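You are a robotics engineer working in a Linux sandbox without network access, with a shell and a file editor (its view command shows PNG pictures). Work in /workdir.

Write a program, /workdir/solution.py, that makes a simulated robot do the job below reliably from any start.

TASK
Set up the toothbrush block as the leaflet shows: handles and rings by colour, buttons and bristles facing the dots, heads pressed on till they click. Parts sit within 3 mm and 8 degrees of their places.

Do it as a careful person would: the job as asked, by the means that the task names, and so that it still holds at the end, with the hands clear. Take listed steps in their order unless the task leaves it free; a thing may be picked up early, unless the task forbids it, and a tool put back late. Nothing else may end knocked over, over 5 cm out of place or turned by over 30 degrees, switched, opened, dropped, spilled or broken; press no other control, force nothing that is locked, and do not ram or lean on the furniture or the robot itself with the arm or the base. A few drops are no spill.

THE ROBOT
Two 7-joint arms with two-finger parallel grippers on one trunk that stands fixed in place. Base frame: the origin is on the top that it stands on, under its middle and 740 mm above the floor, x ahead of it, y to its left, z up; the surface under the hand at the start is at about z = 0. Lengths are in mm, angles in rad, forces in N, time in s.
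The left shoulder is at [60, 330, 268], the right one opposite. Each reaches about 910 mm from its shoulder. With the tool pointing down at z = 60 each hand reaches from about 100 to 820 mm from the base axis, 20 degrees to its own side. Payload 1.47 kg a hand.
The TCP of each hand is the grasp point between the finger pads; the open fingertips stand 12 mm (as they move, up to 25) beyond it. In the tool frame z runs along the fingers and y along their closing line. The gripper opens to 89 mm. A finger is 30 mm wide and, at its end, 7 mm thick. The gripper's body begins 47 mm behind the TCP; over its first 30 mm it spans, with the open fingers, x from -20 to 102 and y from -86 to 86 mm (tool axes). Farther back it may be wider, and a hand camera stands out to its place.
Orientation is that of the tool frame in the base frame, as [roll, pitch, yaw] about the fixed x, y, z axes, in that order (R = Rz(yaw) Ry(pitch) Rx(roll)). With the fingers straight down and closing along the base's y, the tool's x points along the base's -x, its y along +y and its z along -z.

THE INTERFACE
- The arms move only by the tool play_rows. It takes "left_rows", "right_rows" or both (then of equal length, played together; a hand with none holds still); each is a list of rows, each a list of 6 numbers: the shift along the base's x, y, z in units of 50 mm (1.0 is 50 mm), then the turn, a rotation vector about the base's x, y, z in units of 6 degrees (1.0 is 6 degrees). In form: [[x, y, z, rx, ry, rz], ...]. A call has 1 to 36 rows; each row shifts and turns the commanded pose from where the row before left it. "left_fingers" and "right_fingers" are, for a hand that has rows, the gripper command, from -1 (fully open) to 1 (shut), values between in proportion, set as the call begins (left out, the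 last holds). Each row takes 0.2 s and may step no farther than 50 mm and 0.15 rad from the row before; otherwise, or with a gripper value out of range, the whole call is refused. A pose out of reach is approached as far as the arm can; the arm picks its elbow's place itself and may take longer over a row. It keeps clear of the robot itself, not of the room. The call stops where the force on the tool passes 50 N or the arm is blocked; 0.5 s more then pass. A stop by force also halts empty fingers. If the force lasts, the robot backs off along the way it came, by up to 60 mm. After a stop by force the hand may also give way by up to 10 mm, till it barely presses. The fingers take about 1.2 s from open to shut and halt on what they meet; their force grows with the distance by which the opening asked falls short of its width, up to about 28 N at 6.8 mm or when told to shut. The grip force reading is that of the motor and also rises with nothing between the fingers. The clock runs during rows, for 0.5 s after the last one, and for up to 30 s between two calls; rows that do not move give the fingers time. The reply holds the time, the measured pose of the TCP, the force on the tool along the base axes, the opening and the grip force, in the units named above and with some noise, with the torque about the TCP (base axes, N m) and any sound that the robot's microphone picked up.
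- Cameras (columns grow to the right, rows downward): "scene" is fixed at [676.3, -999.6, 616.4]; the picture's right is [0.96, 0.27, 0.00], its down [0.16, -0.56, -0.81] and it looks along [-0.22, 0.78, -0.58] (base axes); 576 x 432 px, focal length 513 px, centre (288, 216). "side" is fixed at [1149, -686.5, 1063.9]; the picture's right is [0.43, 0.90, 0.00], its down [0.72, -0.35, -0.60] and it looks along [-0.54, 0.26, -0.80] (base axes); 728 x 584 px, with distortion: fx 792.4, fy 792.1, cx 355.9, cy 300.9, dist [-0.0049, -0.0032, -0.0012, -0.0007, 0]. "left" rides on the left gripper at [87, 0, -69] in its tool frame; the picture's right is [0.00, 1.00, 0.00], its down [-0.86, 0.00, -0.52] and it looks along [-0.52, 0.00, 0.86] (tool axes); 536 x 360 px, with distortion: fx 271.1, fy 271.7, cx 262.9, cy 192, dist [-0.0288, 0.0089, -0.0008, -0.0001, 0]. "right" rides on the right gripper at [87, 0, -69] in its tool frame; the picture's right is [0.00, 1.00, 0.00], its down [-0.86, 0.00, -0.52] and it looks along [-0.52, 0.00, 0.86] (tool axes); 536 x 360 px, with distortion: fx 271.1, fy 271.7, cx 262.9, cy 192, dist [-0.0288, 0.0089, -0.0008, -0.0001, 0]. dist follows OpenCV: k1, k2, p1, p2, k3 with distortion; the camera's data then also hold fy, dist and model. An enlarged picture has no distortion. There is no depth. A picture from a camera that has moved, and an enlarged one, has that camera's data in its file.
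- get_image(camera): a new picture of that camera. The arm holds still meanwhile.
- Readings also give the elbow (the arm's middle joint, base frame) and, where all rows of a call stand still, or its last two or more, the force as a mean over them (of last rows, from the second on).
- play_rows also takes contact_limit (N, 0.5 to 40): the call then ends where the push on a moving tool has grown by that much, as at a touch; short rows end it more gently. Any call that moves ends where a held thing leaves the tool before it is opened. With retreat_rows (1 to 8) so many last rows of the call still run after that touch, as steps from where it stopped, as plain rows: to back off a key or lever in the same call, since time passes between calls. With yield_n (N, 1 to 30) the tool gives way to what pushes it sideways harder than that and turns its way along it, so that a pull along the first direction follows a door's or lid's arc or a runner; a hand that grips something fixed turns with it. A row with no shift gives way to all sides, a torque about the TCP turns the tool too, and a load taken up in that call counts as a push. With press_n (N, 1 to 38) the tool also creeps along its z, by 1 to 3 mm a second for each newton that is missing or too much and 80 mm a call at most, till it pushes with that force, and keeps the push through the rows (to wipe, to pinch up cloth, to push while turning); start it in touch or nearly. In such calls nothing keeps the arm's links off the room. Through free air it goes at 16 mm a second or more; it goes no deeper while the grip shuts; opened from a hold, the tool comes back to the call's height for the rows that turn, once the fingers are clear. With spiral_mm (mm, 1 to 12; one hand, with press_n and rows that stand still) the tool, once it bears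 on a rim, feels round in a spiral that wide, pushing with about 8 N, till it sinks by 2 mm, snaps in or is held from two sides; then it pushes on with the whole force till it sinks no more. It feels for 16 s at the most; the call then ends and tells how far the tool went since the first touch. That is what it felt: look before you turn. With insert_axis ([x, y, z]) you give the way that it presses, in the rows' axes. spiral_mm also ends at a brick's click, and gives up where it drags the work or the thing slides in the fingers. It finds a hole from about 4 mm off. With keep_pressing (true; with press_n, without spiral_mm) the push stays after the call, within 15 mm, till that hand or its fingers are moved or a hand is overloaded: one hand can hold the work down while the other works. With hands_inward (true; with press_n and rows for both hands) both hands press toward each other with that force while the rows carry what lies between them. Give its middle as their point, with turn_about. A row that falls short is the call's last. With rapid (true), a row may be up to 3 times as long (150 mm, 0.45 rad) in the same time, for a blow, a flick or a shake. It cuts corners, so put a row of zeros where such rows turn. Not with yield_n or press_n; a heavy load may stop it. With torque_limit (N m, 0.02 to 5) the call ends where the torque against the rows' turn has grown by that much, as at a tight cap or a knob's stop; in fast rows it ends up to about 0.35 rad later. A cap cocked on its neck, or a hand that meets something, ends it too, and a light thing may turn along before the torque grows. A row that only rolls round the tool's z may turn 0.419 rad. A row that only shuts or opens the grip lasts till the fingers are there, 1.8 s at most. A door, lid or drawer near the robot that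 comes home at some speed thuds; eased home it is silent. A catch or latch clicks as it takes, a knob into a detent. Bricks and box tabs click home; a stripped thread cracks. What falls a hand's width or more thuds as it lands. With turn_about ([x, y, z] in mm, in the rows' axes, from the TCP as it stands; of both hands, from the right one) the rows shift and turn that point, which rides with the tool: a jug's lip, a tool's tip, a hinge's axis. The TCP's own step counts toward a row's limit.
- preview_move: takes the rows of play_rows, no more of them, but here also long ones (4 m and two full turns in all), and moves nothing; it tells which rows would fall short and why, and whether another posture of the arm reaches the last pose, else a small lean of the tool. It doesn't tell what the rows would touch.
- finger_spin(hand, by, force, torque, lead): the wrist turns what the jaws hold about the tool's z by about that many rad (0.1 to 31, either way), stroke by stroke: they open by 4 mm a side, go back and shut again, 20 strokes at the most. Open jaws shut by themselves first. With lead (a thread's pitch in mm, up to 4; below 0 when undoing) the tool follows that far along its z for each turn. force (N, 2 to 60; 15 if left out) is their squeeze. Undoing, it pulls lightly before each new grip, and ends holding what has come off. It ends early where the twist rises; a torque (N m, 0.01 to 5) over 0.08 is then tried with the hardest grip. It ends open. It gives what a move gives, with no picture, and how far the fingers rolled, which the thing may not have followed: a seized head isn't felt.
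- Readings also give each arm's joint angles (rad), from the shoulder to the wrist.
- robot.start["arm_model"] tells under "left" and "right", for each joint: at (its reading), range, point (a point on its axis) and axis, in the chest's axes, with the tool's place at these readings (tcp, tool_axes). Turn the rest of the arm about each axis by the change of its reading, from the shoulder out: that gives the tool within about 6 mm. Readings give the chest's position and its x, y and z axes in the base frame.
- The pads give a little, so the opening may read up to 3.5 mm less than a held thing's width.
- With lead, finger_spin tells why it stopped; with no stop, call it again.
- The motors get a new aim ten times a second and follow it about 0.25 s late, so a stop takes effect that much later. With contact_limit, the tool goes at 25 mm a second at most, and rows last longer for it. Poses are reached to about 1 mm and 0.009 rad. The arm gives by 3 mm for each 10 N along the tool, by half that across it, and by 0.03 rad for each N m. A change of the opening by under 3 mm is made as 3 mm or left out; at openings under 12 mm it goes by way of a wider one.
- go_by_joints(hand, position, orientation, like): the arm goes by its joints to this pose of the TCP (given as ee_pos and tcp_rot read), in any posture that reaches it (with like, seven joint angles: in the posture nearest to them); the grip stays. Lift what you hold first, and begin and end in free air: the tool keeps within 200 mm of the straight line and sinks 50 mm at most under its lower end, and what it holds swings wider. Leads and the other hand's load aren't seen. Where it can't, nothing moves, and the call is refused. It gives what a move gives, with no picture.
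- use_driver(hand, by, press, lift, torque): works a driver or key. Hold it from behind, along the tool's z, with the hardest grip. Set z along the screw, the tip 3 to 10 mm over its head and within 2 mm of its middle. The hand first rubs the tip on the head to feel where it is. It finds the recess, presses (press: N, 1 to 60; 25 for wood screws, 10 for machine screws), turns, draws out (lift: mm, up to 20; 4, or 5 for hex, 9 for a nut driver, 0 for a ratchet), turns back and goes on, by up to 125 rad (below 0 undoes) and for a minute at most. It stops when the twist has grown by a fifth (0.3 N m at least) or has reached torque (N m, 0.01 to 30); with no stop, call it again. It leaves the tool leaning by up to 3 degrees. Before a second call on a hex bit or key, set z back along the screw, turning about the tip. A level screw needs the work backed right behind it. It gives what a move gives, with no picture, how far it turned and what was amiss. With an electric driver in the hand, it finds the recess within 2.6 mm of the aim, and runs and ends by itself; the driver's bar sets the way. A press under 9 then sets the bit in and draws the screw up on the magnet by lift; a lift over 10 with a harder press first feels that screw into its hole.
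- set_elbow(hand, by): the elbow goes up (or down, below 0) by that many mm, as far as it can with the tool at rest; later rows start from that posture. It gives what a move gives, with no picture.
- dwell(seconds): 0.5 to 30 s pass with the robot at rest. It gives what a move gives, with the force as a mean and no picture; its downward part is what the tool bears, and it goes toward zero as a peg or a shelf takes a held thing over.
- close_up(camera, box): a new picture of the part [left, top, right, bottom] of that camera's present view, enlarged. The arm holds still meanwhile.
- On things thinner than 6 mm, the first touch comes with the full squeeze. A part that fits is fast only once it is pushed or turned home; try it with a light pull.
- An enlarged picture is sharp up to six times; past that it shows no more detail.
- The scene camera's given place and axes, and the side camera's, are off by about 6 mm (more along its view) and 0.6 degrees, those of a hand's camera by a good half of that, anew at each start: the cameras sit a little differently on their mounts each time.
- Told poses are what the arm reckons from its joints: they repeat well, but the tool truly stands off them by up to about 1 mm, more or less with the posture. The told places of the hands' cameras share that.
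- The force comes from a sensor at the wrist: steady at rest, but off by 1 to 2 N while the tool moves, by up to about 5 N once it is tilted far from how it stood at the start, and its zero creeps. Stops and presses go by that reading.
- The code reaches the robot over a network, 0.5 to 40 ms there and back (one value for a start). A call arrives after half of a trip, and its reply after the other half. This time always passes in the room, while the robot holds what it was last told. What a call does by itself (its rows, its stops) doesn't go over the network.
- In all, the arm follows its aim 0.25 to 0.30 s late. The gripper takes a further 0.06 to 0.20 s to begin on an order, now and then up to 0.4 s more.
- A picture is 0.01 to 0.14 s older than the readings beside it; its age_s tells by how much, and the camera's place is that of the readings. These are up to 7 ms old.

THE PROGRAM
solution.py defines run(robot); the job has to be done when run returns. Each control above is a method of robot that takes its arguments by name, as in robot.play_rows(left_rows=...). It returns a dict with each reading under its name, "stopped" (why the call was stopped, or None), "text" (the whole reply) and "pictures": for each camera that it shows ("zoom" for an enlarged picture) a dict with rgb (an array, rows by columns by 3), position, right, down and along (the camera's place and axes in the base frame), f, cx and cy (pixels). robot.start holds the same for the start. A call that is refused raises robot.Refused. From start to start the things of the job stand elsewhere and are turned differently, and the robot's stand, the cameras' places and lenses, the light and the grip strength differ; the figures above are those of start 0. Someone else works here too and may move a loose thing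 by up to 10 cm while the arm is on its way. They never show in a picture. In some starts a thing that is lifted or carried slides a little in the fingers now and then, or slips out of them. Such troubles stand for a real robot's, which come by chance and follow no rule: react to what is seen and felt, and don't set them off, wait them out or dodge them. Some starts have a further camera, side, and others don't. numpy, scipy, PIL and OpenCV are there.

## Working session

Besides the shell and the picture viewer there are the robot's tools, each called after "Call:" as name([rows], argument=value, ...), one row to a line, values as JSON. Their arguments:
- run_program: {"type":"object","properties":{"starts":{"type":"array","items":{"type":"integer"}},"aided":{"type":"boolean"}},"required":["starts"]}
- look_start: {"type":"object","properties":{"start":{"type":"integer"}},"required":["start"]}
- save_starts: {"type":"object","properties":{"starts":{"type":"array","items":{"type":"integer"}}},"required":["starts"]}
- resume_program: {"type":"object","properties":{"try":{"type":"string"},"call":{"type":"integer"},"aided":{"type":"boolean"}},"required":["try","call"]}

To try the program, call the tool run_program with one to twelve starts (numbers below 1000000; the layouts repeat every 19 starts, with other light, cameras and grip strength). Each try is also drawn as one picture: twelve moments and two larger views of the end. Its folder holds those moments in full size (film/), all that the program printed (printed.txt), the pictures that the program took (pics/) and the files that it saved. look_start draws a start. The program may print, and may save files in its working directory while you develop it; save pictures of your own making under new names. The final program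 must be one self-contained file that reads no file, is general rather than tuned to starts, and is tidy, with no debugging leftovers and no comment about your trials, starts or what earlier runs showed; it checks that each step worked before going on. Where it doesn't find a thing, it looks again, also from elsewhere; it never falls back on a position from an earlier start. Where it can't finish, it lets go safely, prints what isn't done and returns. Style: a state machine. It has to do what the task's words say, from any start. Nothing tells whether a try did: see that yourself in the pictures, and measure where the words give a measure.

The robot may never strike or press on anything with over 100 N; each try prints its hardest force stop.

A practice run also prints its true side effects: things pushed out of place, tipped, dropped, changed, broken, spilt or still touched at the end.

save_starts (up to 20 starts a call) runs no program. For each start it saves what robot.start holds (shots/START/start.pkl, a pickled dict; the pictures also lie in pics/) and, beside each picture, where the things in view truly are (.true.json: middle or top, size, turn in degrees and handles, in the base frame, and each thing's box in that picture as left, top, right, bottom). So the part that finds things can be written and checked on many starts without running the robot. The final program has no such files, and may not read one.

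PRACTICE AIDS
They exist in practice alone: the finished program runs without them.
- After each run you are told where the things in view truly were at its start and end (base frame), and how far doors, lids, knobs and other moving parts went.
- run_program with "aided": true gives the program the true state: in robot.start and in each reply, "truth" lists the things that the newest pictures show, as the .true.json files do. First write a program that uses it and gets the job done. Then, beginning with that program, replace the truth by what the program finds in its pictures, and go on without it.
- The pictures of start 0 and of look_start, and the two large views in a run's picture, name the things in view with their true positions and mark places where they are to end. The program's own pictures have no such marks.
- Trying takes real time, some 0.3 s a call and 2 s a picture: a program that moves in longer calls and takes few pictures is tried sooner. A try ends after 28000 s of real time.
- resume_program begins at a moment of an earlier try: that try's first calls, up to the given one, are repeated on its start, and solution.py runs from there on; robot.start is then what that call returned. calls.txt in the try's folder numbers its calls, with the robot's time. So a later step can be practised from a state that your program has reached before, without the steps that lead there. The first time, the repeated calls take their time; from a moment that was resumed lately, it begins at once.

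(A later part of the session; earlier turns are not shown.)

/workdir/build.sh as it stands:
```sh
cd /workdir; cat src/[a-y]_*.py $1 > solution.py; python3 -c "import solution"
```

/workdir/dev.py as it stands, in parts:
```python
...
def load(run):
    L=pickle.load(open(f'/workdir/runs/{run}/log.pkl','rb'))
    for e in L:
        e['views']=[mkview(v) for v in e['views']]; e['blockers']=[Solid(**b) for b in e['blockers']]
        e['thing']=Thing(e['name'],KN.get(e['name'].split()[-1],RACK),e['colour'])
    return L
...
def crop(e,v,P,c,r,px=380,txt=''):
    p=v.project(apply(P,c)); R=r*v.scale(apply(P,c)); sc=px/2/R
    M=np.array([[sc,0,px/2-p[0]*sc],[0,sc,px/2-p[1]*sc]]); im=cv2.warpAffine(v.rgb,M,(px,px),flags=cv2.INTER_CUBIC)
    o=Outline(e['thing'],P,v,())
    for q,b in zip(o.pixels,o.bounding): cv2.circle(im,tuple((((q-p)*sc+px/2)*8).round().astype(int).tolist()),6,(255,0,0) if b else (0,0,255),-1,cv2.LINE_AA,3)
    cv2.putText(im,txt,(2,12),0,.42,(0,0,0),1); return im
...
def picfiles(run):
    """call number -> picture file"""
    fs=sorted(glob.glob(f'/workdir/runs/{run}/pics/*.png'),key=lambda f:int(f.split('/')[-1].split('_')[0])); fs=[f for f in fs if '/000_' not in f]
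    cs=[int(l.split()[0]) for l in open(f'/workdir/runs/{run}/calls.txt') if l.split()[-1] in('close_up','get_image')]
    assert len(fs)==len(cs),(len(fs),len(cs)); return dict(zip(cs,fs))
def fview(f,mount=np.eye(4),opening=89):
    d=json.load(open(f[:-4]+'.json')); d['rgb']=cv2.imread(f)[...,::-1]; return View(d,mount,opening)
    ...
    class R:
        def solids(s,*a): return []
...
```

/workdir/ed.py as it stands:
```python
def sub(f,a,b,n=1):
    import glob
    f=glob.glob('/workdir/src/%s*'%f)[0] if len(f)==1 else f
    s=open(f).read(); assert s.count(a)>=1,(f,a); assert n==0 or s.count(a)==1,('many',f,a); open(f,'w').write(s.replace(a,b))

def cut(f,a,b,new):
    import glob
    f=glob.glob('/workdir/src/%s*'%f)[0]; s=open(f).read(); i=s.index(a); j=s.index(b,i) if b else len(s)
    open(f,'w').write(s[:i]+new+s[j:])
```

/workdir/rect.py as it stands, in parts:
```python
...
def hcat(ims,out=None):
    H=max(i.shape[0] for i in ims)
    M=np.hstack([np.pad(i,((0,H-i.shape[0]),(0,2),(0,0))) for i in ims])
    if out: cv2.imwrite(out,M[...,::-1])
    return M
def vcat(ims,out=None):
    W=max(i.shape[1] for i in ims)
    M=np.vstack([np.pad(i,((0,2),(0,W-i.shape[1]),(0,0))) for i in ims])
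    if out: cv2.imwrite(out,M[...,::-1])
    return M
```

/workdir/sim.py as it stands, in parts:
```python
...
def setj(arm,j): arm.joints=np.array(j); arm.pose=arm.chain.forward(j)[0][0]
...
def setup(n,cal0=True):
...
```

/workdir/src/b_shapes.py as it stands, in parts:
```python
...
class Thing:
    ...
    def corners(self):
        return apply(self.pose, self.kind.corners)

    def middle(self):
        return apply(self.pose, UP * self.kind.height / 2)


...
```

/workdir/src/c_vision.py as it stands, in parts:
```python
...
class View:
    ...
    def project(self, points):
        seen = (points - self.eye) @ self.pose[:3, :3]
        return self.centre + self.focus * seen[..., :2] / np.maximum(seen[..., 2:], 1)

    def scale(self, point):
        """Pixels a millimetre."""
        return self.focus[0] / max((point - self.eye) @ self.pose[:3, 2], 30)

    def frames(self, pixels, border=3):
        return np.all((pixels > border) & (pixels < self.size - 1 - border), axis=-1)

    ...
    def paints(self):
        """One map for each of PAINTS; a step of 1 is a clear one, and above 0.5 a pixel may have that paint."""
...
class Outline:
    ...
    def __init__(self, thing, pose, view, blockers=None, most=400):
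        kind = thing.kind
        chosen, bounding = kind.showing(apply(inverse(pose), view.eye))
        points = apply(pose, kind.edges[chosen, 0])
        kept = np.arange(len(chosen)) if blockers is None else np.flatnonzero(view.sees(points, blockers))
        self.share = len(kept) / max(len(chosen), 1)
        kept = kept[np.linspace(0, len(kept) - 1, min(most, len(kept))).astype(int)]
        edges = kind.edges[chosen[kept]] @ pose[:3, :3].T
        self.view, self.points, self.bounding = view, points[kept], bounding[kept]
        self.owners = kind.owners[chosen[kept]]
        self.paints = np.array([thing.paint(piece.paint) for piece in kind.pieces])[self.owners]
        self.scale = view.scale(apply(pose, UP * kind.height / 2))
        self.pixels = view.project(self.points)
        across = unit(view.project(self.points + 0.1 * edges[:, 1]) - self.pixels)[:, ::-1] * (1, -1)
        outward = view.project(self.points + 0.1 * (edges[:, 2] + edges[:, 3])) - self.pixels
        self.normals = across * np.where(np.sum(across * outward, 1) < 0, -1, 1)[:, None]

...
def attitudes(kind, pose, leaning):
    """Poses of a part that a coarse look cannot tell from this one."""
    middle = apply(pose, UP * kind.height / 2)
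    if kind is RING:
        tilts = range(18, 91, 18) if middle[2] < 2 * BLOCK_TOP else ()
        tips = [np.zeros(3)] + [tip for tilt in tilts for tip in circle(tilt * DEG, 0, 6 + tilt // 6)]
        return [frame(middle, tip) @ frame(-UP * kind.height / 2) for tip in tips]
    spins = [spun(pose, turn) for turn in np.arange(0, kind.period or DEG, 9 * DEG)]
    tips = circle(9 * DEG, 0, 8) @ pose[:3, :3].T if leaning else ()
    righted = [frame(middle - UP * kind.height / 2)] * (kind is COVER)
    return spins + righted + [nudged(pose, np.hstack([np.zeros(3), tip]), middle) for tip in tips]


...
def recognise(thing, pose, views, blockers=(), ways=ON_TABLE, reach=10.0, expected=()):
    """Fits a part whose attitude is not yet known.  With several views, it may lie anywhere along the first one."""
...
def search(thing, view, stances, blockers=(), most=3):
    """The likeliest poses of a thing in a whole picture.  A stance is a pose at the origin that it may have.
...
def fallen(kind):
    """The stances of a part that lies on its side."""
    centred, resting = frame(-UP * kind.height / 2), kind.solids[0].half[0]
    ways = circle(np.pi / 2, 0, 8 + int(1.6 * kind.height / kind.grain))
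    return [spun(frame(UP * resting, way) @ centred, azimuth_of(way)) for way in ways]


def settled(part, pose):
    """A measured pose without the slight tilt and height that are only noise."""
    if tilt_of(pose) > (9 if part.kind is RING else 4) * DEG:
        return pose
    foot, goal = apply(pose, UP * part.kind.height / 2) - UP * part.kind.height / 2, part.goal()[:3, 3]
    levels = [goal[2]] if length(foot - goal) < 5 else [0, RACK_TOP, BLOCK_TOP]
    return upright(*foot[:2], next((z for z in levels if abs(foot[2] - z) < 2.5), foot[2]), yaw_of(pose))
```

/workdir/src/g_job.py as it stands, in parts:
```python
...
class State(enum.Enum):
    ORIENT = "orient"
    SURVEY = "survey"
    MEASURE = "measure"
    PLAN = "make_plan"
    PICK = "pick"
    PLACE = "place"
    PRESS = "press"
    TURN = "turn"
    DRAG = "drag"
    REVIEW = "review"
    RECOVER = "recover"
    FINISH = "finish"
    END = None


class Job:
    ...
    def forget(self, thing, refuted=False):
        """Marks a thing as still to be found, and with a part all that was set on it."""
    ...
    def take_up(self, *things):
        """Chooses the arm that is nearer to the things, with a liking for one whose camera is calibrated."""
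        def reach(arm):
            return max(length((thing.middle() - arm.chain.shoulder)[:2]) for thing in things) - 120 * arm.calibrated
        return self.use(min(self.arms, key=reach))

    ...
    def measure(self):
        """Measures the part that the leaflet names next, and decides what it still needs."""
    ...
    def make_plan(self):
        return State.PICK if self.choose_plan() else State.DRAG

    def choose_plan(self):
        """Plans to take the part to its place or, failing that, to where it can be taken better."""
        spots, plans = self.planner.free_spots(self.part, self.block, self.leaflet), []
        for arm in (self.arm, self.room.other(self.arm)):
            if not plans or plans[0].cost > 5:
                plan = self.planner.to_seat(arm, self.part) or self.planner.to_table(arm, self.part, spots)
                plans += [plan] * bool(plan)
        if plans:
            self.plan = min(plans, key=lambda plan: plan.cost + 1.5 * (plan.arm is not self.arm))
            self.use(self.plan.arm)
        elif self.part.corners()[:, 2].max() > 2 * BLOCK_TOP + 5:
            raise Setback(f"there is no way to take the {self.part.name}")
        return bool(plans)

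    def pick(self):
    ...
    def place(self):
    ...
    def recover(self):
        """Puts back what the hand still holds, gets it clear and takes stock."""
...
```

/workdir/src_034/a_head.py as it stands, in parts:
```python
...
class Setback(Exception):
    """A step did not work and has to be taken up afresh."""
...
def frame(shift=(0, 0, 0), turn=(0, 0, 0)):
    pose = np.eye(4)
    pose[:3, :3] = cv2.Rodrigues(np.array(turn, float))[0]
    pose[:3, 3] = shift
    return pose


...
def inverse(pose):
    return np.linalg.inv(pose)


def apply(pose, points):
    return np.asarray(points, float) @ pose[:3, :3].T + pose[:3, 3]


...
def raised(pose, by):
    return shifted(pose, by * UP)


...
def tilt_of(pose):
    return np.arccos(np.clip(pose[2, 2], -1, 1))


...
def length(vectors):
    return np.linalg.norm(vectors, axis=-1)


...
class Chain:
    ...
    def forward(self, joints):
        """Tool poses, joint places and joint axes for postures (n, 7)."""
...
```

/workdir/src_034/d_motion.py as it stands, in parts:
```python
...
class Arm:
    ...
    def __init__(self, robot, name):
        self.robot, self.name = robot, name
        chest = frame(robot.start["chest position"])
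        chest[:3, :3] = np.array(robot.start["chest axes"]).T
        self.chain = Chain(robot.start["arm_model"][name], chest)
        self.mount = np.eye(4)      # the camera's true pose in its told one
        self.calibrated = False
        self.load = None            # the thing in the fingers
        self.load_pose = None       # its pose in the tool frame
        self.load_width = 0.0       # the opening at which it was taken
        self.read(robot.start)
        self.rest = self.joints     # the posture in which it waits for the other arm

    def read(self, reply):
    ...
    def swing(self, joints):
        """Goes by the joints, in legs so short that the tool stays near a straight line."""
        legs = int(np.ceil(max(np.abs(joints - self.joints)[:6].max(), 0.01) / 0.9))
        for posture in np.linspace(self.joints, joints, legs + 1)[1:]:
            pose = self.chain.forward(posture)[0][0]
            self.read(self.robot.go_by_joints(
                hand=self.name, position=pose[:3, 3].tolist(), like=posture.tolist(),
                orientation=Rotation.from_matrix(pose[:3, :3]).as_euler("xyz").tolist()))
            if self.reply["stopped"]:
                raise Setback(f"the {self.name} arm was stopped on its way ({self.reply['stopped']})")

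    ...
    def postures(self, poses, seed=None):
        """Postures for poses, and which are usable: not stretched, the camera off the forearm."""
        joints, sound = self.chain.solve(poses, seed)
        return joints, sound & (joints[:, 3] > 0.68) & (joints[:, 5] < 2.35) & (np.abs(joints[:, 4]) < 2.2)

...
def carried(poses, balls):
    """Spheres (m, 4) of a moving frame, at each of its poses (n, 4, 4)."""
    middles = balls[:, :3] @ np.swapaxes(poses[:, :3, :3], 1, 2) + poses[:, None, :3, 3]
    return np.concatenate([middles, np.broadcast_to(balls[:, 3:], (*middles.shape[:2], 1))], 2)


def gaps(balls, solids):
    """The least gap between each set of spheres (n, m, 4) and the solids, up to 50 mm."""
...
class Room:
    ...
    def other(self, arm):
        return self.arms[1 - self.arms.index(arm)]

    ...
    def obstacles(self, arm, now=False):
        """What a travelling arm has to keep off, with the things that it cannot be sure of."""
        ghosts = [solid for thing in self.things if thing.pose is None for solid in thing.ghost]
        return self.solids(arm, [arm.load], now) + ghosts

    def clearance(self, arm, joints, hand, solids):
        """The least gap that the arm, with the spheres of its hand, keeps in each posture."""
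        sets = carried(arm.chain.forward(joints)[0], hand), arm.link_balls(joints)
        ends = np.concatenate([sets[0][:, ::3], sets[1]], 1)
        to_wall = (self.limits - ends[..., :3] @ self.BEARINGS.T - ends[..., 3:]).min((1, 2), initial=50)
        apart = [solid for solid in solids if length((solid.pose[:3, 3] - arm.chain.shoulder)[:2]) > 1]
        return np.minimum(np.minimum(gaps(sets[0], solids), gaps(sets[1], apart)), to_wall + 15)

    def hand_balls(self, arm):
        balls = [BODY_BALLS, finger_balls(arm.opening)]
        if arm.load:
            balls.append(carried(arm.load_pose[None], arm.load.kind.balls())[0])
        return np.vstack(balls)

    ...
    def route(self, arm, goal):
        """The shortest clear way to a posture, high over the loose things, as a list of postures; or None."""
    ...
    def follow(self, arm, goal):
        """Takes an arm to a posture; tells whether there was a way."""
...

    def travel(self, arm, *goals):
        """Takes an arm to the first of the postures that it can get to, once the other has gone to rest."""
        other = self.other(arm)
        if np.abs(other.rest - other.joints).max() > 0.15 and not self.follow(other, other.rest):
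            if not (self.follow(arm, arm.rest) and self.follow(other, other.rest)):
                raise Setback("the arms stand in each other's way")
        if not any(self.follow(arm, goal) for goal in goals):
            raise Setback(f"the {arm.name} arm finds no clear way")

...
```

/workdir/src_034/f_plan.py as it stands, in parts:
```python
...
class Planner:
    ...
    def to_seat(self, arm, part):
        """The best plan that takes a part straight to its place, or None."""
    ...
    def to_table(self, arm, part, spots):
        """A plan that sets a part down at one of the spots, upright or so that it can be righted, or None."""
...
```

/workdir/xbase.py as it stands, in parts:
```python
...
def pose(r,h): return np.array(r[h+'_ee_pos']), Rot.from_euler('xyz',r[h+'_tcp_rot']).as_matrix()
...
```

```bash
cd /workdir && sed -n 446,470p runs/037_start121/calls.txt | tr '\n' ';'; echo; cat truth.py; sed -n 60,80p sim.py; cat > t49.py <<'E'
src=open('sim.py').read().split('def eye(arm)')[0]; exec(src)
def eye(arm): return types.SimpleNamespace(eye=(arm.pose@LENS)[:3,3])
truth0=truth
truth=lambda n:truth0(121)
job=setup(121); L,R=job.arms
print(L.rest.round(2),R.rest.round(2))
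v=fview('runs/037_start121/pics/515_zoom.png'); print(v.tool.round(2))
j,ok=R.postures(v.tool[None]); print(j.round(2),ok)
setj(L,L.rest); setj(R,R.rest)
print('there',job.room.route(R,j[0]))
setj(R,j[0])
print('back',job.room.route(R,R.rest))
hand=job.room.hand_balls(R)
print(job.room.clearance(R,np.linspace(j[0],R.rest,20),hand,job.room.obstacles(R,True)).round())
E
python3 t49.py
```

```text
446 845.0 s close_up;447 846.8 s go_by_joints;448 848.3 s go_by_joints;449 850.6 s go_by_joints;450 852.1 s go_by_joints;451 853.5 s go_by_joints;452 855.3 s go_by_joints;453 857.2 s go_by_joints;454 857.5 s close_up;455 859.2 s go_by_joints;456 859.5 s close_up;457 862.6 s go_by_joints;458 862.9 s close_up;459 867.7 s go_by_joints;460 868.0 s close_up;461 870.6 s go_by_joints;462 872.1 s go_by_joints;463 874.2 s go_by_joints;464 876.4 s go_by_joints;465 877.8 s go_by_joints;466 879.1 s go_by_joints;467 879.5 s close_up;468 881.3 s go_by_joints;469 882.9 s play_rows;470 883.6 s play_rows;
import json,glob,pickle,numpy as np
def truth(s):
    th={}
    for f in sorted(glob.glob(f'/workdir/shots/{s}/pics/*.true.json')):
        for t in json.load(open(f))['things']: th[(t['name'],tuple(t['centre']))]=t
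    return list(th.values())
def start(s): return pickle.load(open(f'/workdir/shots/{s}/start.pkl','rb'))
        home,over=job.planner.to_press(arm,part); job.room.travel(arm,over); part.pose=part.base.pose@part.seat
    part.done=True
    return out
if __name__=='__main__':
    for n in map(int,sys.argv[1:]):
        t=time.time(); job=setup(n); o=[]
        for part in job.parts:
            if part.pose is None: part.pose=part.base.pose@part.seat; continue
            try: o.append(do(job,part))
            except Setback as e:
                o.append('FAIL[%s: %s @%s]'%(part.name,e,'/'.join(f.name for f in traceback.extract_tb(e.__traceback__)[2:-1])))
                part.pose=part.base.pose@part.seat; part.done=True
                for a in job.arms: a.load=None; a.opening=89; setj(a,a.rest)
        print(n,' '.join(o),'%ds'%(time.time()-t),flush=True)
def names(job,arm,now=True):
    o=job.room.other(arm)
    return [('pole%d'%i,s) for i,s in enumerate(POLE)]+[('col',arm.column())]+[('other%d'%i,s) for i,s in enumerate(o.solids(o.joints if now else o.rest))]+[(t.name,s) for t in job.room.things if t is not arm.load for s in t.solids()]
def why(job,arm,goal):
    self=job.room
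    print(arm.name,arm.joints.round(2),goal.round(2),arm.pose[:3,3].round(),arm.chain.forward(goal)[0][0,:3,3].round())
    line=np.linspace(arm.joints,goal,9); h=self.hand_balls(arm)
[-1.83 -0.53  0.    1.57 -0.    2.1   0.  ] [ 0.15 -0.53  0.    1.57 -0.    2.1   0.  ]
[[  -0.87    0.5    -0.   -126.11]
 [   0.5     0.87    0.   -104.44]
 [   0.     -0.     -1.    210.82]
 [   0.      0.      0.      1.  ]]
[[ 2.26 -0.61  0.    2.64  0.    1.12 -0.36]] [ True]
there None
back None
[ 24. -15. -13. -21.  -7.   5.  21.  41.  50.  50.  50.  50.  50.  50.
  50.  50.  50.  50.  50.  30.]
```

```bash
cd /workdir && cat > e.py <<'E'
from ed import *
sub('d','''        self.read(robot.start)
''','''        self.trail = []             # the last postures that it came by, the latest first
        self.read(robot.start)
''')
sub('d','''            pose = self.chain.forward(posture)[0][0]
            self.read(self.robot.go_by_joints(
                hand=self.name, position=pose[:3, 3].tolist(), like=posture.tolist(),
                orientation=Rotation.from_matrix(pose[:3, :3]).as_euler("xyz").tolist()))
''','''            pose, trail = self.chain.forward(posture)[0][0], [self.joints, *self.trail[:4]]
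            self.read(self.robot.go_by_joints(
                hand=self.name, position=pose[:3, 3].tolist(), like=posture.tolist(),
                orientation=Rotation.from_matrix(pose[:3, :3]).as_euler("xyz").tolist()))
            self.trail = trail
''')
sub('d','''    def travel(self, arm, *goals):
        """Takes an arm to the first of the postures that it can get to, once the other has gone to rest."""
''','''    def reach(self, arm, *goals):
        """Takes an arm to the first posture that it can get to.  With an empty hand it may first go back a way."""
        return any(self.follow(arm, start) and any(self.follow(arm, goal) for goal in goals)
                   for start in [arm.joints] + ([] if arm.load else arm.trail))

    def travel(self, arm, *goals):
        """Takes an arm to one of the postures, once the other has gone to rest."""
''')
sub('d','''if not (self.follow(arm, arm.rest) and self.follow(other, other.rest)):''','''if not (self.reach(arm, arm.rest) and self.reach(other, other.rest)):''')
sub('d','''        if not any(self.follow(arm, goal) for goal in goals):
            raise''','''        if not self.reach(arm, *goals):
            raise''')
E
python3 e.py
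grep -E "measure pink handle" runs/037_start122/printed.txt | sed -n 3,6p | cut -c1-150; awk '/DROP: pink brush.s head/,/SKIP/' runs/037_start119/printed.txt | grep -E "measure|DROP|SURVEY" | cut -c1-150;  awk '/DROP: pink brush.s head/,/SKIP/' runs/037_start119/printed.txt | grep -E "spot_parts.*@2[5-8].\.. -3[6-9]" | cut -c1-150 | head -20
python3 - <<'E'
import cv2,glob,numpy as np
ims=[]
for r in ('119','122'):
    im=cv2.imread(f'/workdir/runs/037_start{r}/film.png'); h=im.shape[0]; ims.append(im[600:])
cv2.imwrite('/workdir/pics/m.png',np.vstack(ims))
E
```

```text
  [157] #412 measure pink handle 1 p0.83 s0.71 sh0.46 d 0.1 -0.2 -1.0 @381.1 -419.6 14.7 y28.7 t89.4
  [158] #414 measure pink handle 2 p0.86 s0.70 sh0.82 d -0.2 -0.1 0.3 @380.9 -419.4 14.5 y39.4 t89.8
  [170] #444 measure pink handle 1 p0.88 s0.63 sh0.96 d -0.2 0.2 0.7 @380.7 -419.4 14.5 y-149.5 t90.3
  [171] #446 measure pink handle 2 p0.86 s0.69 sh0.97 d 0.2 -0.1 -0.4 @380.9 -419.3 14.7 y-150.8 t89.9
DROP: pink brush's head over [ 275. -328.  196.]
SURVEY pink brush's head #672 1110s
  [243] #674 measure pink head 1 p0.56 s0.36 sh0.89 d 1.0 -6.3 0.0 @275.5 -337.0 178.9 y-53.2 t2.2
  [244] #678 measure pink head 2 p0.45 s0.27 sh1.00 d -4.7 -4.3 -9.4 @272.6 -338.5 169.3 y142.3 t3.8
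SURVEY pink brush's head #700 1146s
SURVEY: not found: pink brush's head
SURVEY pink brush's head #1041 2837s
  [528] #1043 measure pink head 1 p0.49 s0.36 sh1.00 d -15.9 13.0 0.1 @261.2 -317.2 178.8 y46.9 t4.1
  [529] #1047 measure pink head 2 p0.51 s0.26 sh1.00 d 2.3 0.4 -4.0 @263.7 -316.4 174.8 y48.0 t4.6
SURVEY pink brush's head #1069 2875s
  [254] #705 spot_parts pink head 1 p0.48 s0.43 sh0.83 d 4.1 1.6 2.1 @263.0 -386.6 6.6 y-10.2 t93.6
  [262] #713 spot_parts pink head 1 p0.78 s0.55 sh0.61 d -8.8 8.7 0.8 @253.7 -389.6 16.5 y27.6 t91.3
  [263] #714 spot_parts pink head 1 p0.50 s0.34 sh0.85 d -1.6 0.1 1.2 @270.3 -381.2 16.6 y-13.3 t92.1
  [268] #719 spot_parts pink head 1 p0.54 s0.37 sh0.87 d -1.6 -0.9 1.9 @259.0 -390.1 36.6 y50.7 t93.1
  [270] #721 spot_parts pink head 1 p0.72 s0.45 sh0.79 d 0.6 2.9 -1.1 @265.2 -379.1 36.7 y14.3 t88.1
  [288] #743 spot_parts pink head 1 p0.49 s0.41 sh1.00 d 2.7 7.6 -1.2 @277.0 -379.8 36.6 y-17.2 t88.0
  [292] #751 spot_parts pink head 1 p0.46 s0.42 sh0.60 d -1.3 1.2 1.3 @272.0 -392.2 6.5 y-17.9 t92.2
  [297] #756 spot_parts pink head 1 p0.35 s0.11 sh0.20 d 2.0 8.6 -0.0 @256.1 -381.9 34.3 y-117.0 t0.0
  [311] #770 spot_parts pink head 1 p0.27 s0.21 sh0.36 d -1.1 4.1 0.8 @261.8 -375.4 36.9 y-93.5 t91.4
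  [316] #777 spot_parts pink head 1 p0.41 s0.37 sh0.83 d 1.5 1.5 -1.1 @259.5 -374.0 6.9 y-50.3 t88.1
  [323] #784 spot_parts pink head 1 p0.43 s0.37 sh0.83 d -0.6 3.0 -0.3 @267.8 -372.4 16.6 y-22.2 t89.4
  [333] #794 spot_parts pink head 1 p0.49 s0.38 sh0.79 d 1.9 2.2 0.2 @259.2 -394.2 36.5 y81.5 t90.3
  [357] #825 spot_parts pink head 1 p0.49 s0.31 sh0.94 d -1.9 -1.4 -0.1 @280.8 -370.9 18.5 y174.8 t89.9
  [377] #848 spot_parts pink head 1 p0.70 s0.35 sh0.88 d -2.0 -0.6 0.1 @271.0 -378.8 36.5 y31.1 t90.2
  [425] #908 spot_parts pink head 1 p0.55 s0.38 sh0.86 d -6.4 4.5 1.0 @253.8 -365.6 6.9 y-39.7 t91.7
  [432] #915 spot_parts pink head 1 p0.54 s0.37 sh0.86 d -5.9 4.6 0.4 @263.9 -368.4 16.9 y-39.7 t90.6
  [441] #924 spot_parts pink head 1 p0.47 s0.46 sh0.90 d -7.7 2.5 0.2 @279.8 -374.6 36.7 y-15.7 t90.3
  [484] #979 spot_parts pink head 1 p0.46 s0.31 sh0.96 d 3.0 -0.5 -0.2 @289.0 -366.8 16.5 y-8.5 t89.6
  [486] #981 spot_parts pink head 1 p0.51 s0.39 sh0.86 d -0.5 4.2 -1.9 @269.8 -365.2 16.6 y75.2 t86.8
  [489] #984 spot_parts pink head 1 p0.50 s0.28 sh1.00 d 2.9 7.2 -0.1 @276.7 -389.2 38.5 y173.8 t89.8
```

View /workdir/pics/m.png

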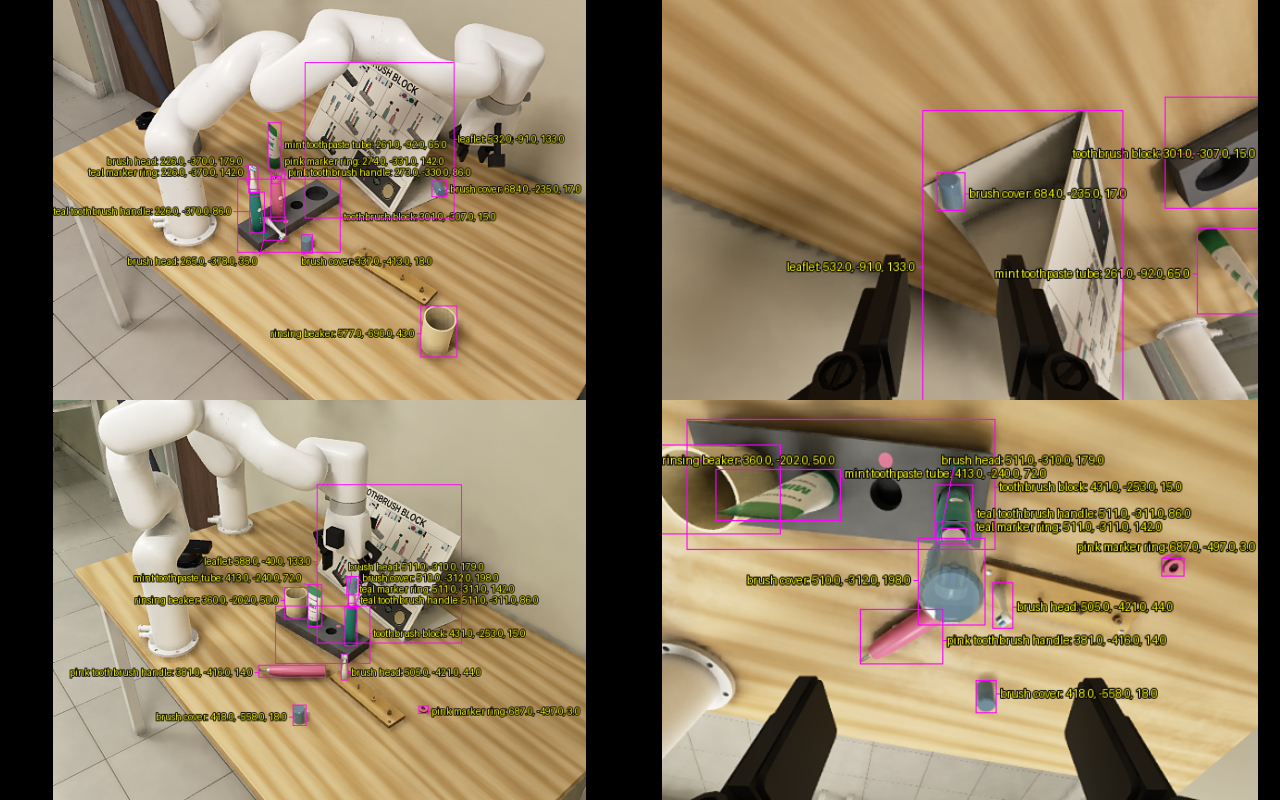

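```bash
cd /workdir && cat > t50.py <<'E'
from dev import *
L=load('037_start119')
c=np.array([265,-378,35.])
import re
rows=[]
for l in open('runs/037_start119/printed.txt'):
    m=re.search(r'\[(\d+)\] #\d+ spot_parts pink head 1 p(\S+) s(\S+) sh(\S+) .*@(.*)',l)
    if m and int(m[1])>245: rows.append((round(float(m[2])+float(m[3]),2),float(m[4]),int(m[1]),m[5]))
for r in sorted(rows)[::-1][:12]: print(r)
ims=[]
for a,*b in [(270,288),(270,377),(262,288),(262,377),(270,288,377),(377,357),(262,323,357)]:
    e=L[a]; P=e['out']; vs=[e['views'][0]]
    for k in b:
        vs.append(L[k]['views'][0])
        s=recognise(e['thing'],P,vs,e['blockers'],ANY_WAY,4 if vs[2:] else 16,[e['out']]); P=s.pose
    print(a,b,apply(P,UP*34.5).round(1),round(tilt_of(P)/DEG),'p%.2f s%.2f w%.2f'%(s.painted,s.sharp,s.weakest))
    if len(b)==2: ims+=[crop(e,v,P,(0,0,34),48,300) for v in vs]
vcat([hcat(ims[:3]),hcat(ims[3:])],'pics/m.png')
E
python3 t50.py
```

```text
(1.93, 0.06, 581, '-63.7 58.2 7.4 y11.2 t89.9')
(1.89, 0.07, 517, '585.9 -663.4 44.3 y-0.6 t0.0')
(1.87, 0.1, 314, '-31.8 26.3 64.3 y91.7 t0.0')
(1.78, 0.11, 682, '605.3 -808.7 6.8 y-157.1 t88.6')
(1.78, 0.09, 355, '699.4 -366.0 17.2 y-169.2 t90.1')
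(1.74, 0.1, 712, '-59.4 28.6 37.3 y111.6 t90.0')
(1.66, 0.05, 537, '104.2 -450.9 8.4 y169.6 t90.0')
(1.62, 0.09, 394, '598.1 -702.7 36.7 y-171.5 t90.2')
(1.61, 0.1, 510, '608.0 -658.7 7.3 y30.4 t90.2')
(1.57, 0.22, 655, '708.7 -360.3 16.6 y83.7 t90.4')
(1.54, 0.2, 358, '675.7 -401.8 37.3 y-150.4 t91.3')
(1.48, 0.15, 368, '708.8 -360.5 18.0 y-6.7 t91.6')
270 [288] [ 263.2 -381.    33.4] 89 p0.57 s0.41 w0.36
270 [377] [ 267.1 -377.8   34.6] 96 p0.58 s0.81 w0.82
262 [288] [ 262.8 -380.8   28.2] 83 p0.58 s0.53 w0.42
262 [377] [ 263.8 -380.6   29.2] 84 p0.57 s0.46 w0.38
270 [288, 377] [ 262.5 -381.7   32. ] 91 p0.59 s0.44 w0.39
377 [357] [ 271.5 -376.    32. ] 92 p0.60 s0.43 w0.39
262 [323, 357] [ 264.3 -379.4   35.3] 97 p0.59 s0.48 w0.42
```

View /workdir/pics/m.png

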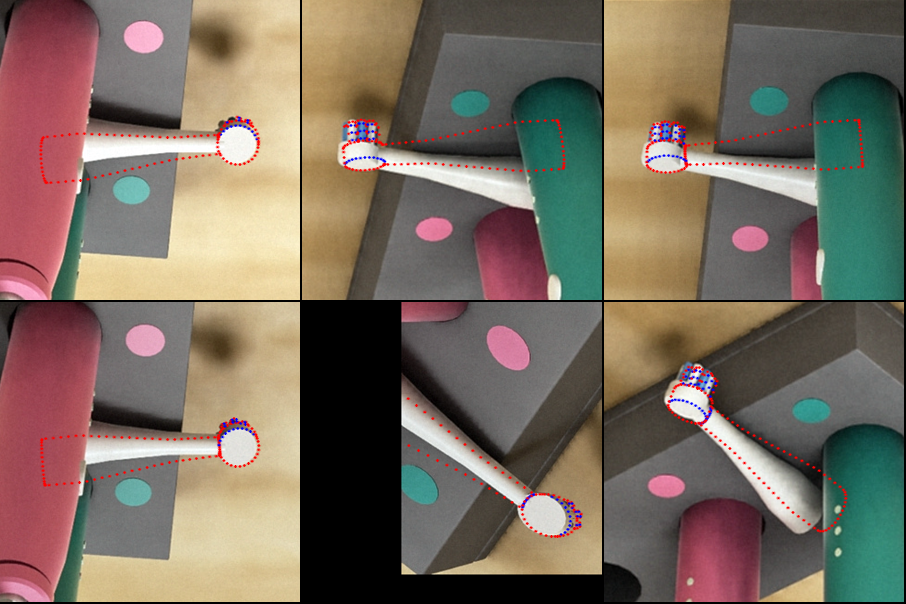

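```bash
cd /workdir && cat > e.py <<'E'
from ed import *
sub('c','''        self.scale = view.scale(apply(pose, UP * kind.height / 2))
        self.pixels''','''        middle = apply(pose, UP * kind.height / 2)
        if abs(pose[2, 2]) < 0.3 and middle[2] > BLOCK_TOP:     # the block under it is as cool as a white part
            self.paints[self.paints == PAINTS.index("cool")] = PAINTS.index("light")
        self.scale = view.scale(middle)
        self.pixels''')
sub('g','''    DRAG = "drag"
''','''    CLEAR = "clear"
    DRAG = "drag"
''')
sub('g','''        return State.PICK if self.choose_plan() else State.DRAG

    def choose_plan(self):
        """Plans to take the part to its place or, failing that, to where it can be taken better."""
''','''        return State.PICK if self.choose_plan() else State.CLEAR

    def clear(self):
        """Sets aside a loose part that crowds the one to be taken.  With none there, a low part is dragged clear."""
        part, balls = self.part, carried(self.part.pose[None], self.part.kind.balls())
        room = {other: gaps(balls, other.solids())[0] for other in self.parts if other is not part and not other.done}
        for other in sorted((other for other in room if room[other] < 25), key=room.get):
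            self.part, other.pose = other, settled(other, self.eyes.measure(self.arm, other))
            if self.choose_plan(aside=True):
                return State.PICK
        if part.corners()[:, 2].max() > 2 * BLOCK_TOP + 5:
            raise Setback(f"there is no way to take the {part.name}")
        self.part = part
        return State.DRAG

    def choose_plan(self, aside=False):
        """Plans to take the part to its place or else to a free spot of the table; tells whether there is a way."""
''')
sub('g','''                plan = self.planner.to_seat(arm, self.part) or self.planner.to_table(arm, self.part, spots)
''','''                plan = None if aside else self.planner.to_seat(arm, self.part)
                plan = plan or self.planner.to_table(arm, self.part, spots)
''')
sub('g','''        elif self.part.corners()[:, 2].max() > 2 * BLOCK_TOP + 5:
            raise Setback(f"there is no way to take the {self.part.name}")
        return bool(plans)''','''        return bool(plans)''')
sub('g','''        self.choose_plan()
        arm, part = self.arm, self.part
''','''        if not self.choose_plan():
            raise Setback(f"there is no way to turn the {self.part.name}")
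        arm, part = self.arm, self.part
''')
E
python3 e.py
cat > t51.py <<'E'
from dev import *
L=load('037_start119'); e=L[270]; v0=e['views'][0]; mount=inverse(v0.told)@v0.pose
P=picfiles('037_start119'); th=e['thing']; B=e['blockers']
for c in P:
    if 700<c<1010 and 'zoom' not in P[c]:
        w=fview(P[c],mount if 'right' in P[c] else np.eye(4)); o=[]
        for k,(s,p) in enumerate(search(th,w,raised(fallen(HEAD),30),B,4)):
            if length(apply(p,UP*34.5)-(266,-378,36))<25:
                zs=[x['views'][0] for x in L[250:] if length(x['views'][0].eye-w.eye)<1 and x['views'][0].frames(x['views'][0].project(apply(p,HEAD.corners))).all()]
                f=recognise(th,p,zs[:1],B,TIPPING) if zs else None
                o.append((k,round(float(s),2),apply(p,UP*34.5).round().tolist(),f and '%s p%.2f s%.2f sh%.2f'%(apply(f.pose,UP*34.5).round(),f.painted,f.sharp,f.share)))
        print(c,o)
E
python3 t51.py; python3 t50.py | tail -7
```

```text
702 [(0, 0.51, [266.0, -381.0, 38.0], '[ 268. -375.   38.] p0.88 s0.76 sh0.74'), (2, 0.41, [260.0, -364.0, 38.0], '[ 270. -374.   37.] p0.56 s0.38 sh0.79')]
730 [(0, 0.87, [269.0, -382.0, 38.0], '[ 266. -382.   37.] p0.86 s0.72 sh0.89'), (1, 0.57, [267.0, -382.0, 38.0], '[ 266. -382.   37.] p0.70 s0.42 sh0.93'), (2, 0.55, [282.0, -379.0, 38.0], '[ 287. -380.   38.] p0.53 s0.31 sh1.00')]
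749 [(0, 0.47, [266.0, -372.0, 38.0], '[ 267. -374.   37.] p0.73 s0.68 sh0.61')]
775 [(1, 0.41, [269.0, -378.0, 38.0], None)]
801 []
817 [(0, 0.67, [271.0, -390.0, 38.0], '[ 269. -386.   38.] p0.70 s0.38 sh0.98'), (1, 0.66, [269.0, -382.0, 38.0], '[ 268. -384.   38.] p0.91 s0.49 sh0.98'), (2, 0.56, [264.0, -373.0, 38.0], '[ 266. -377.   38.] p0.73 s0.33 sh1.00'), (3, 0.53, [288.0, -385.0, 38.0], '[ 288. -383.   37.] p0.62 s0.29 sh0.97')]
832 [(0, 0.61, [269.0, -383.0, 38.0], '[ 271. -378.   37.] p0.75 s0.51 sh0.89'), (1, 0.55, [268.0, -381.0, 38.0], '[ 266. -378.   37.] p0.92 s0.43 sh0.74'), (2, 0.53, [254.0, -369.0, 38.0], '[ 255. -370.   37.] p0.58 s0.42 sh0.79')]
853 []
873 []
890 [(1, 0.42, [243.0, -388.0, 38.0], None)]
906 [(0, 0.66, [269.0, -381.0, 38.0], None), (1, 0.62, [268.0, -377.0, 38.0], None)]
932 []
955 []
973 [(0, 0.69, [272.0, -389.0, 38.0], None), (1, 0.68, [264.0, -379.0, 38.0], None)]
991 []
1008 []
270 [288] [ 266.4 -376.8   34.7] 97 p0.83 s0.66 w0.53
270 [377] [ 267.1 -377.8   34.5] 96 p0.77 s0.83 w0.80
262 [288] [ 262.8 -380.8   28.2] 83 p0.58 s0.53 w0.42
262 [377] [ 263.1 -380.9   28.4] 83 p0.57 s0.48 w0.37
270 [288, 377] [ 267.6 -378.    34.6] 96 p0.80 s0.83 w0.74
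377 [357] [ 270.8 -376.3   30.6] 88 p0.82 s0.65 w0.56
262 [323, 357] [ 266.3 -376.9   34.7] 96 p0.86 s0.68 w0.54
```

```bash
cd /workdir && cat > x_flip.py <<'E'

# practice only: stands covers and the beaker on their heads
_measure3=Job.measure; STOP=True
def measure3(self):
    if not hasattr(self,'flipped'):
        self.flipped=True
        for part in (self.parts[6],self.parts[9]):
            self.part=part; F=frame(UP*part.kind.height,(np.pi,0,0))
            try:
                for k in range(3):
                    believed=part.pose
                    if k: part.pose=part.pose@F
                    pose=settled(part,self.eyes.measure(self.take_up(part,self.block),part))
                    if k and tilt_of(believed)<.3: print('FLIPPED:',part.name,len(LOG)); part.pose=believed; break
                    part.pose=pose@F if not k or pose[:3,2]@believed[:3,2]<0 else pose
                    if not self.choose_plan(True): print('NOPLAN:'); part.pose=pose; break
                    self.pick(); self.place()
            except Setback as e: print('OOPS:',e); self.recover()
        if STOP: return State.FINISH
        for i in (6,9): self.forget(self.parts[i])
        return State.SURVEY
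    return _measure3(self)
Job.measure=measure3
E
sh build.sh "x_dev.py x_flip.py"
```

```text
(no output)
```

Call:
run_program(starts=[123,124,125])

```text
start 123: the program ran to its end; ended at 267 s after 164 calls; force stops 0; side effects: none; picture: runs/039_start123/film.png
truly, at the start (base frame, mm): toothbrush block middle [375.0, 230.0, 15.0], turned 54.0 degrees; teal toothbrush handle middle [529.0, 337.0, 79.0], turned -73.0 degrees; teal marker ring middle [100.0, 176.0, 3.0], turned 20.0 degrees; brush cover middle [248.0, 39.0, 18.0], turned 9.0 degrees; pink toothbrush handle middle [587.0, 290.0, 79.0], turned -180.0 degrees; pink marker ring middle [175.0, -58.0, 3.0], turned 104.0 degrees; brush cover middle [34.0, 141.0, 18.0], turned 110.0 degrees; rinsing beaker middle [243.0, -134.0, 43.0], turned -6.0 degrees; mint toothpaste tube middle [687.0, 354.0, 65.0], turned 71.0 degrees; brush head middle [180.0, 96.0, 44.0], turned -165.0 degrees; brush head middle [144.0, 60.0, 44.0], turned -100.0 degrees; leaflet middle [629.0, 35.0, 133.0], turned -141.0 degrees
truly, at the end (base frame, mm): toothbrush block middle [375.0, 230.0, 15.0], turned 54.0 degrees; teal toothbrush handle middle [529.0, 337.0, 79.0], turned -73.0 degrees; teal marker ring middle [100.0, 176.0, 3.0], turned 20.0 degrees; brush cover middle [248.0, 39.0, 18.0], turned 9.0 degrees; pink toothbrush handle middle [587.0, 290.0, 79.0], turned -180.0 degrees; pink marker ring middle [175.0, -58.0, 3.0], turned 104.0 degrees; brush cover middle [34.0, 141.0, 18.0], turned 110.0 degrees; rinsing beaker middle [240.0, -34.0, 43.0], turned -175.0 degrees; mint toothpaste tube middle [687.0, 354.0, 65.0], turned 71.0 degrees; brush head middle [180.0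, 96.0, 44.0], turned -165.0 degrees; brush head middle [144.0, 60.0, 44.0], turned -100.0 degrees; leaflet middle [629.0, 35.0, 133.0], turned -141.0 degrees

start 124: the program ran to its end; ended at 187 s after 107 calls; force stops 0; side effects: none; picture: runs/039_start124/film.png
truly, at the start (base frame, mm): toothbrush block middle [397.0, -308.0, 15.0], turned -3.0 degrees; teal toothbrush handle middle [194.0, -132.0, 79.0], turned -44.0 degrees; teal marker ring middle [577.0, -473.0, 13.0], turned -41.0 degrees; brush cover middle [526.0, -551.0, 18.0], turned 57.0 degrees; pink toothbrush handle middle [103.0, -102.0, 79.0], turned -89.0 degrees; pink marker ring middle [583.0, -625.0, 3.0], turned -52.0 degrees; brush cover middle [789.0, -517.0, 18.0], turned 98.0 degrees; rinsing beaker middle [692.0, -497.0, 43.0], turned 35.0 degrees; mint toothpaste tube middle [396.0, -77.0, 65.0], turned -98.0 degrees; brush head middle [505.0, -421.0, 44.0], turned -75.0 degrees; brush head middle [541.0, -457.0, 44.0], turned -10.0 degrees; leaflet middle [612.0, -60.0, 133.0], turned -50.0 degrees
truly, at the end (base frame, mm): toothbrush block middle [397.0, -308.0, 15.0], turned -3.0 degrees; teal toothbrush handle middle [194.0, -132.0, 79.0], turned -44.0 degrees; teal marker ring middle [577.0, -473.0, 13.0], turned -41.0 degrees; brush cover middle [526.0, -551.0, 18.0], turned 57.0 degrees; pink toothbrush handle middle [103.0, -102.0, 79.0], turned -89.0 degrees; pink marker ring middle [583.0, -625.0, 3.0], turned -52.0 degrees; brush cover middle [789.0, -517.0, 18.0], turned 98.0 degrees; rinsing beaker middle [419.0, -526.0, 28.0], turned -118.0 degrees; mint toothpaste tube middle [396.0, -77.0, 65.0], turned -98.0 degrees;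 brush head middle [505.0, -421.0, 44.0], turned -75.0 degrees; brush head middle [541.0, -457.0, 44.0], turned -10.0 degrees

start 125: the program ran to its end; ended at 234 s after 108 calls; force stops 0; side effects: none; picture: runs/039_start125/film.png
truly, at the start (base frame, mm): toothbrush block middle [287.0, -203.0, 15.0], turned 152.0 degrees; teal toothbrush handle middle [187.0, 9.0, 79.0], turned -38.0 degrees; teal marker ring middle [460.0, -378.0, 3.0], turned 173.0 degrees; brush cover middle [665.0, -324.0, 18.0], turned 59.0 degrees; pink toothbrush handle middle [95.0, -15.0, 79.0], turned -82.0 degrees; pink marker ring middle [368.0, -532.0, 3.0], turned -34.0 degrees; brush cover middle [492.0, -211.0, 18.0], turned -147.0 degrees; rinsing beaker middle [265.0, -455.0, 43.0], turned 56.0 degrees; mint toothpaste tube middle [125.0, 122.0, 65.0], turned -117.0 degrees; brush head middle [399.0, -385.0, 44.0], turned -75.0 degrees; brush head middle [435.0, -421.0, 44.0], turned -10.0 degrees; leaflet middle [510.0, -30.0, 133.0], turned -46.0 degrees
truly, at the end (base frame, mm): toothbrush block middle [287.0, -203.0, 15.0], turned 152.0 degrees; teal toothbrush handle middle [187.0, 9.0, 79.0], turned -38.0 degrees; teal marker ring middle [460.0, -378.0, 3.0], turned 173.0 degrees; brush cover middle [665.0, -324.0, 18.0], turned 59.0 degrees; pink toothbrush handle middle [95.0, -15.0, 79.0], turned -82.0 degrees; pink marker ring middle [368.0, -532.0, 3.0], turned -34.0 degrees; brush cover middle [492.0, -211.0, 18.0], turned -147.0 degrees; rinsing beaker middle [559.0, -358.0, 27.0], turned 39.0 degrees; mint toothpaste tube middle [125.0, 122.0, 65.0], turned -117.0 degrees; brush head middle [399.0, -385.0, 44.0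], turned -75.0 degrees; brush head middle [435.0, -421.0, 44.0], turned -10.0 degrees; leaflet middle [510.0, -30.0, 133.0], turned -46.0 degrees
```

```bash
cd /workdir && for r in runs/038_*; do echo == $r; grep -E '^([A-Z]+:|\w+Error)|\] #[0-9]+ measure' $r/printed.txt | cut -c1-140 | sed 's/ d .*@/ @/'; done
```

```text
== runs/038_*grep: runs/038_*/printed.txt: No such file or directory
```

```bash
cd /workdir; for r in runs/039_*; do echo == $r; grep -E '^([A-Z]+:|\w+Error)|\] #[0-9]+ measure' $r/printed.txt | cut -c1-140 | sed 's/ d .*@/ @/'; done
```

```text
== runs/039_start123
  [60] #99 measure teal cover 1 p1.00 s0.91 sh1.00 @248.4 38.2 18.0 y-0.4 t0.7
  [61] #101 measure teal cover 2 p0.99 s0.95 sh1.00 @248.2 38.5 18.2 y0.1 t0.4
NOPLAN:
  [62] #103 measure beaker 1 p0.94 s0.88 sh1.00 @243.2 -134.4 42.6 y-1.3 t0.2
  [63] #106 measure beaker 2 p0.89 s0.82 sh1.00 @242.9 -134.5 42.9 y0.7 t0.1
  [67] #132 measure beaker 1 p0.93 s0.60 sh1.00 @240.6 -37.2 29.4 y60.4 t90.3
  [68] #134 measure beaker 2 p0.88 s0.84 sh1.00 @241.0 -37.6 27.5 y58.6 t88.2
  [72] #160 measure beaker 1 p0.92 s0.79 sh1.00 @239.2 -33.5 42.5 y177.9 t178.6
  [73] #162 measure beaker 2 p0.81 s0.80 sh1.00 @239.1 -33.6 42.1 y-138.8 t179.2
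FLIPPED: beaker 74
== runs/039_start124
  [27] #61 measure teal cover 1 p1.00 s0.96 sh1.00 @525.6 -552.1 18.0 y-1.0 t0.6
  [28] #63 measure teal cover 2 p1.00 s0.93 sh1.00 @525.3 -552.1 17.9 y-1.6 t0.1
NOPLAN:
  [29] #65 measure beaker 1 p0.92 s0.91 sh1.00 @691.5 -497.9 42.3 y1.4 t0.3
  [30] #67 measure beaker 2 p0.90 s0.80 sh1.00 @691.4 -498.4 43.2 y-0.5 t0.1
  [34] #98 measure beaker 1 p0.92 s0.86 sh1.00 @418.7 -526.4 29.3 y-112.1 t90.7
  [35] #100 measure beaker 2 p0.83 s0.87 sh1.00 @418.9 -526.5 28.9 y-112.1 t88.4
OOPS: the beaker is not where it was expected
== runs/039_start125
  [24] #61 measure teal cover 1 p1.00 s0.91 sh1.00 @663.7 -324.0 18.0 y0.6 t0.3
  [25] #63 measure teal cover 2 p0.98 s1.00 sh1.00 @664.0 -323.5 16.7 y3.1 t0.1
NOPLAN:
  [26] #66 measure beaker 1 p0.78 s0.80 sh1.00 @264.1 -454.8 42.4 y0.8 t0.0
  [27] #68 measure beaker 2 p0.76 s0.75 sh1.00 @264.4 -455.1 43.0 y0.7 t0.1
  [31] #95 measure beaker 1 p0.92 s0.69 sh1.00 @558.5 -359.4 29.2 y-29.7 t87.5
  [32] #97 measure beaker 2 p0.90 s0.85 sh1.00 @558.7 -358.0 26.9 y-30.9 t88.8
OOPS: the beaker is not where it was expected
```

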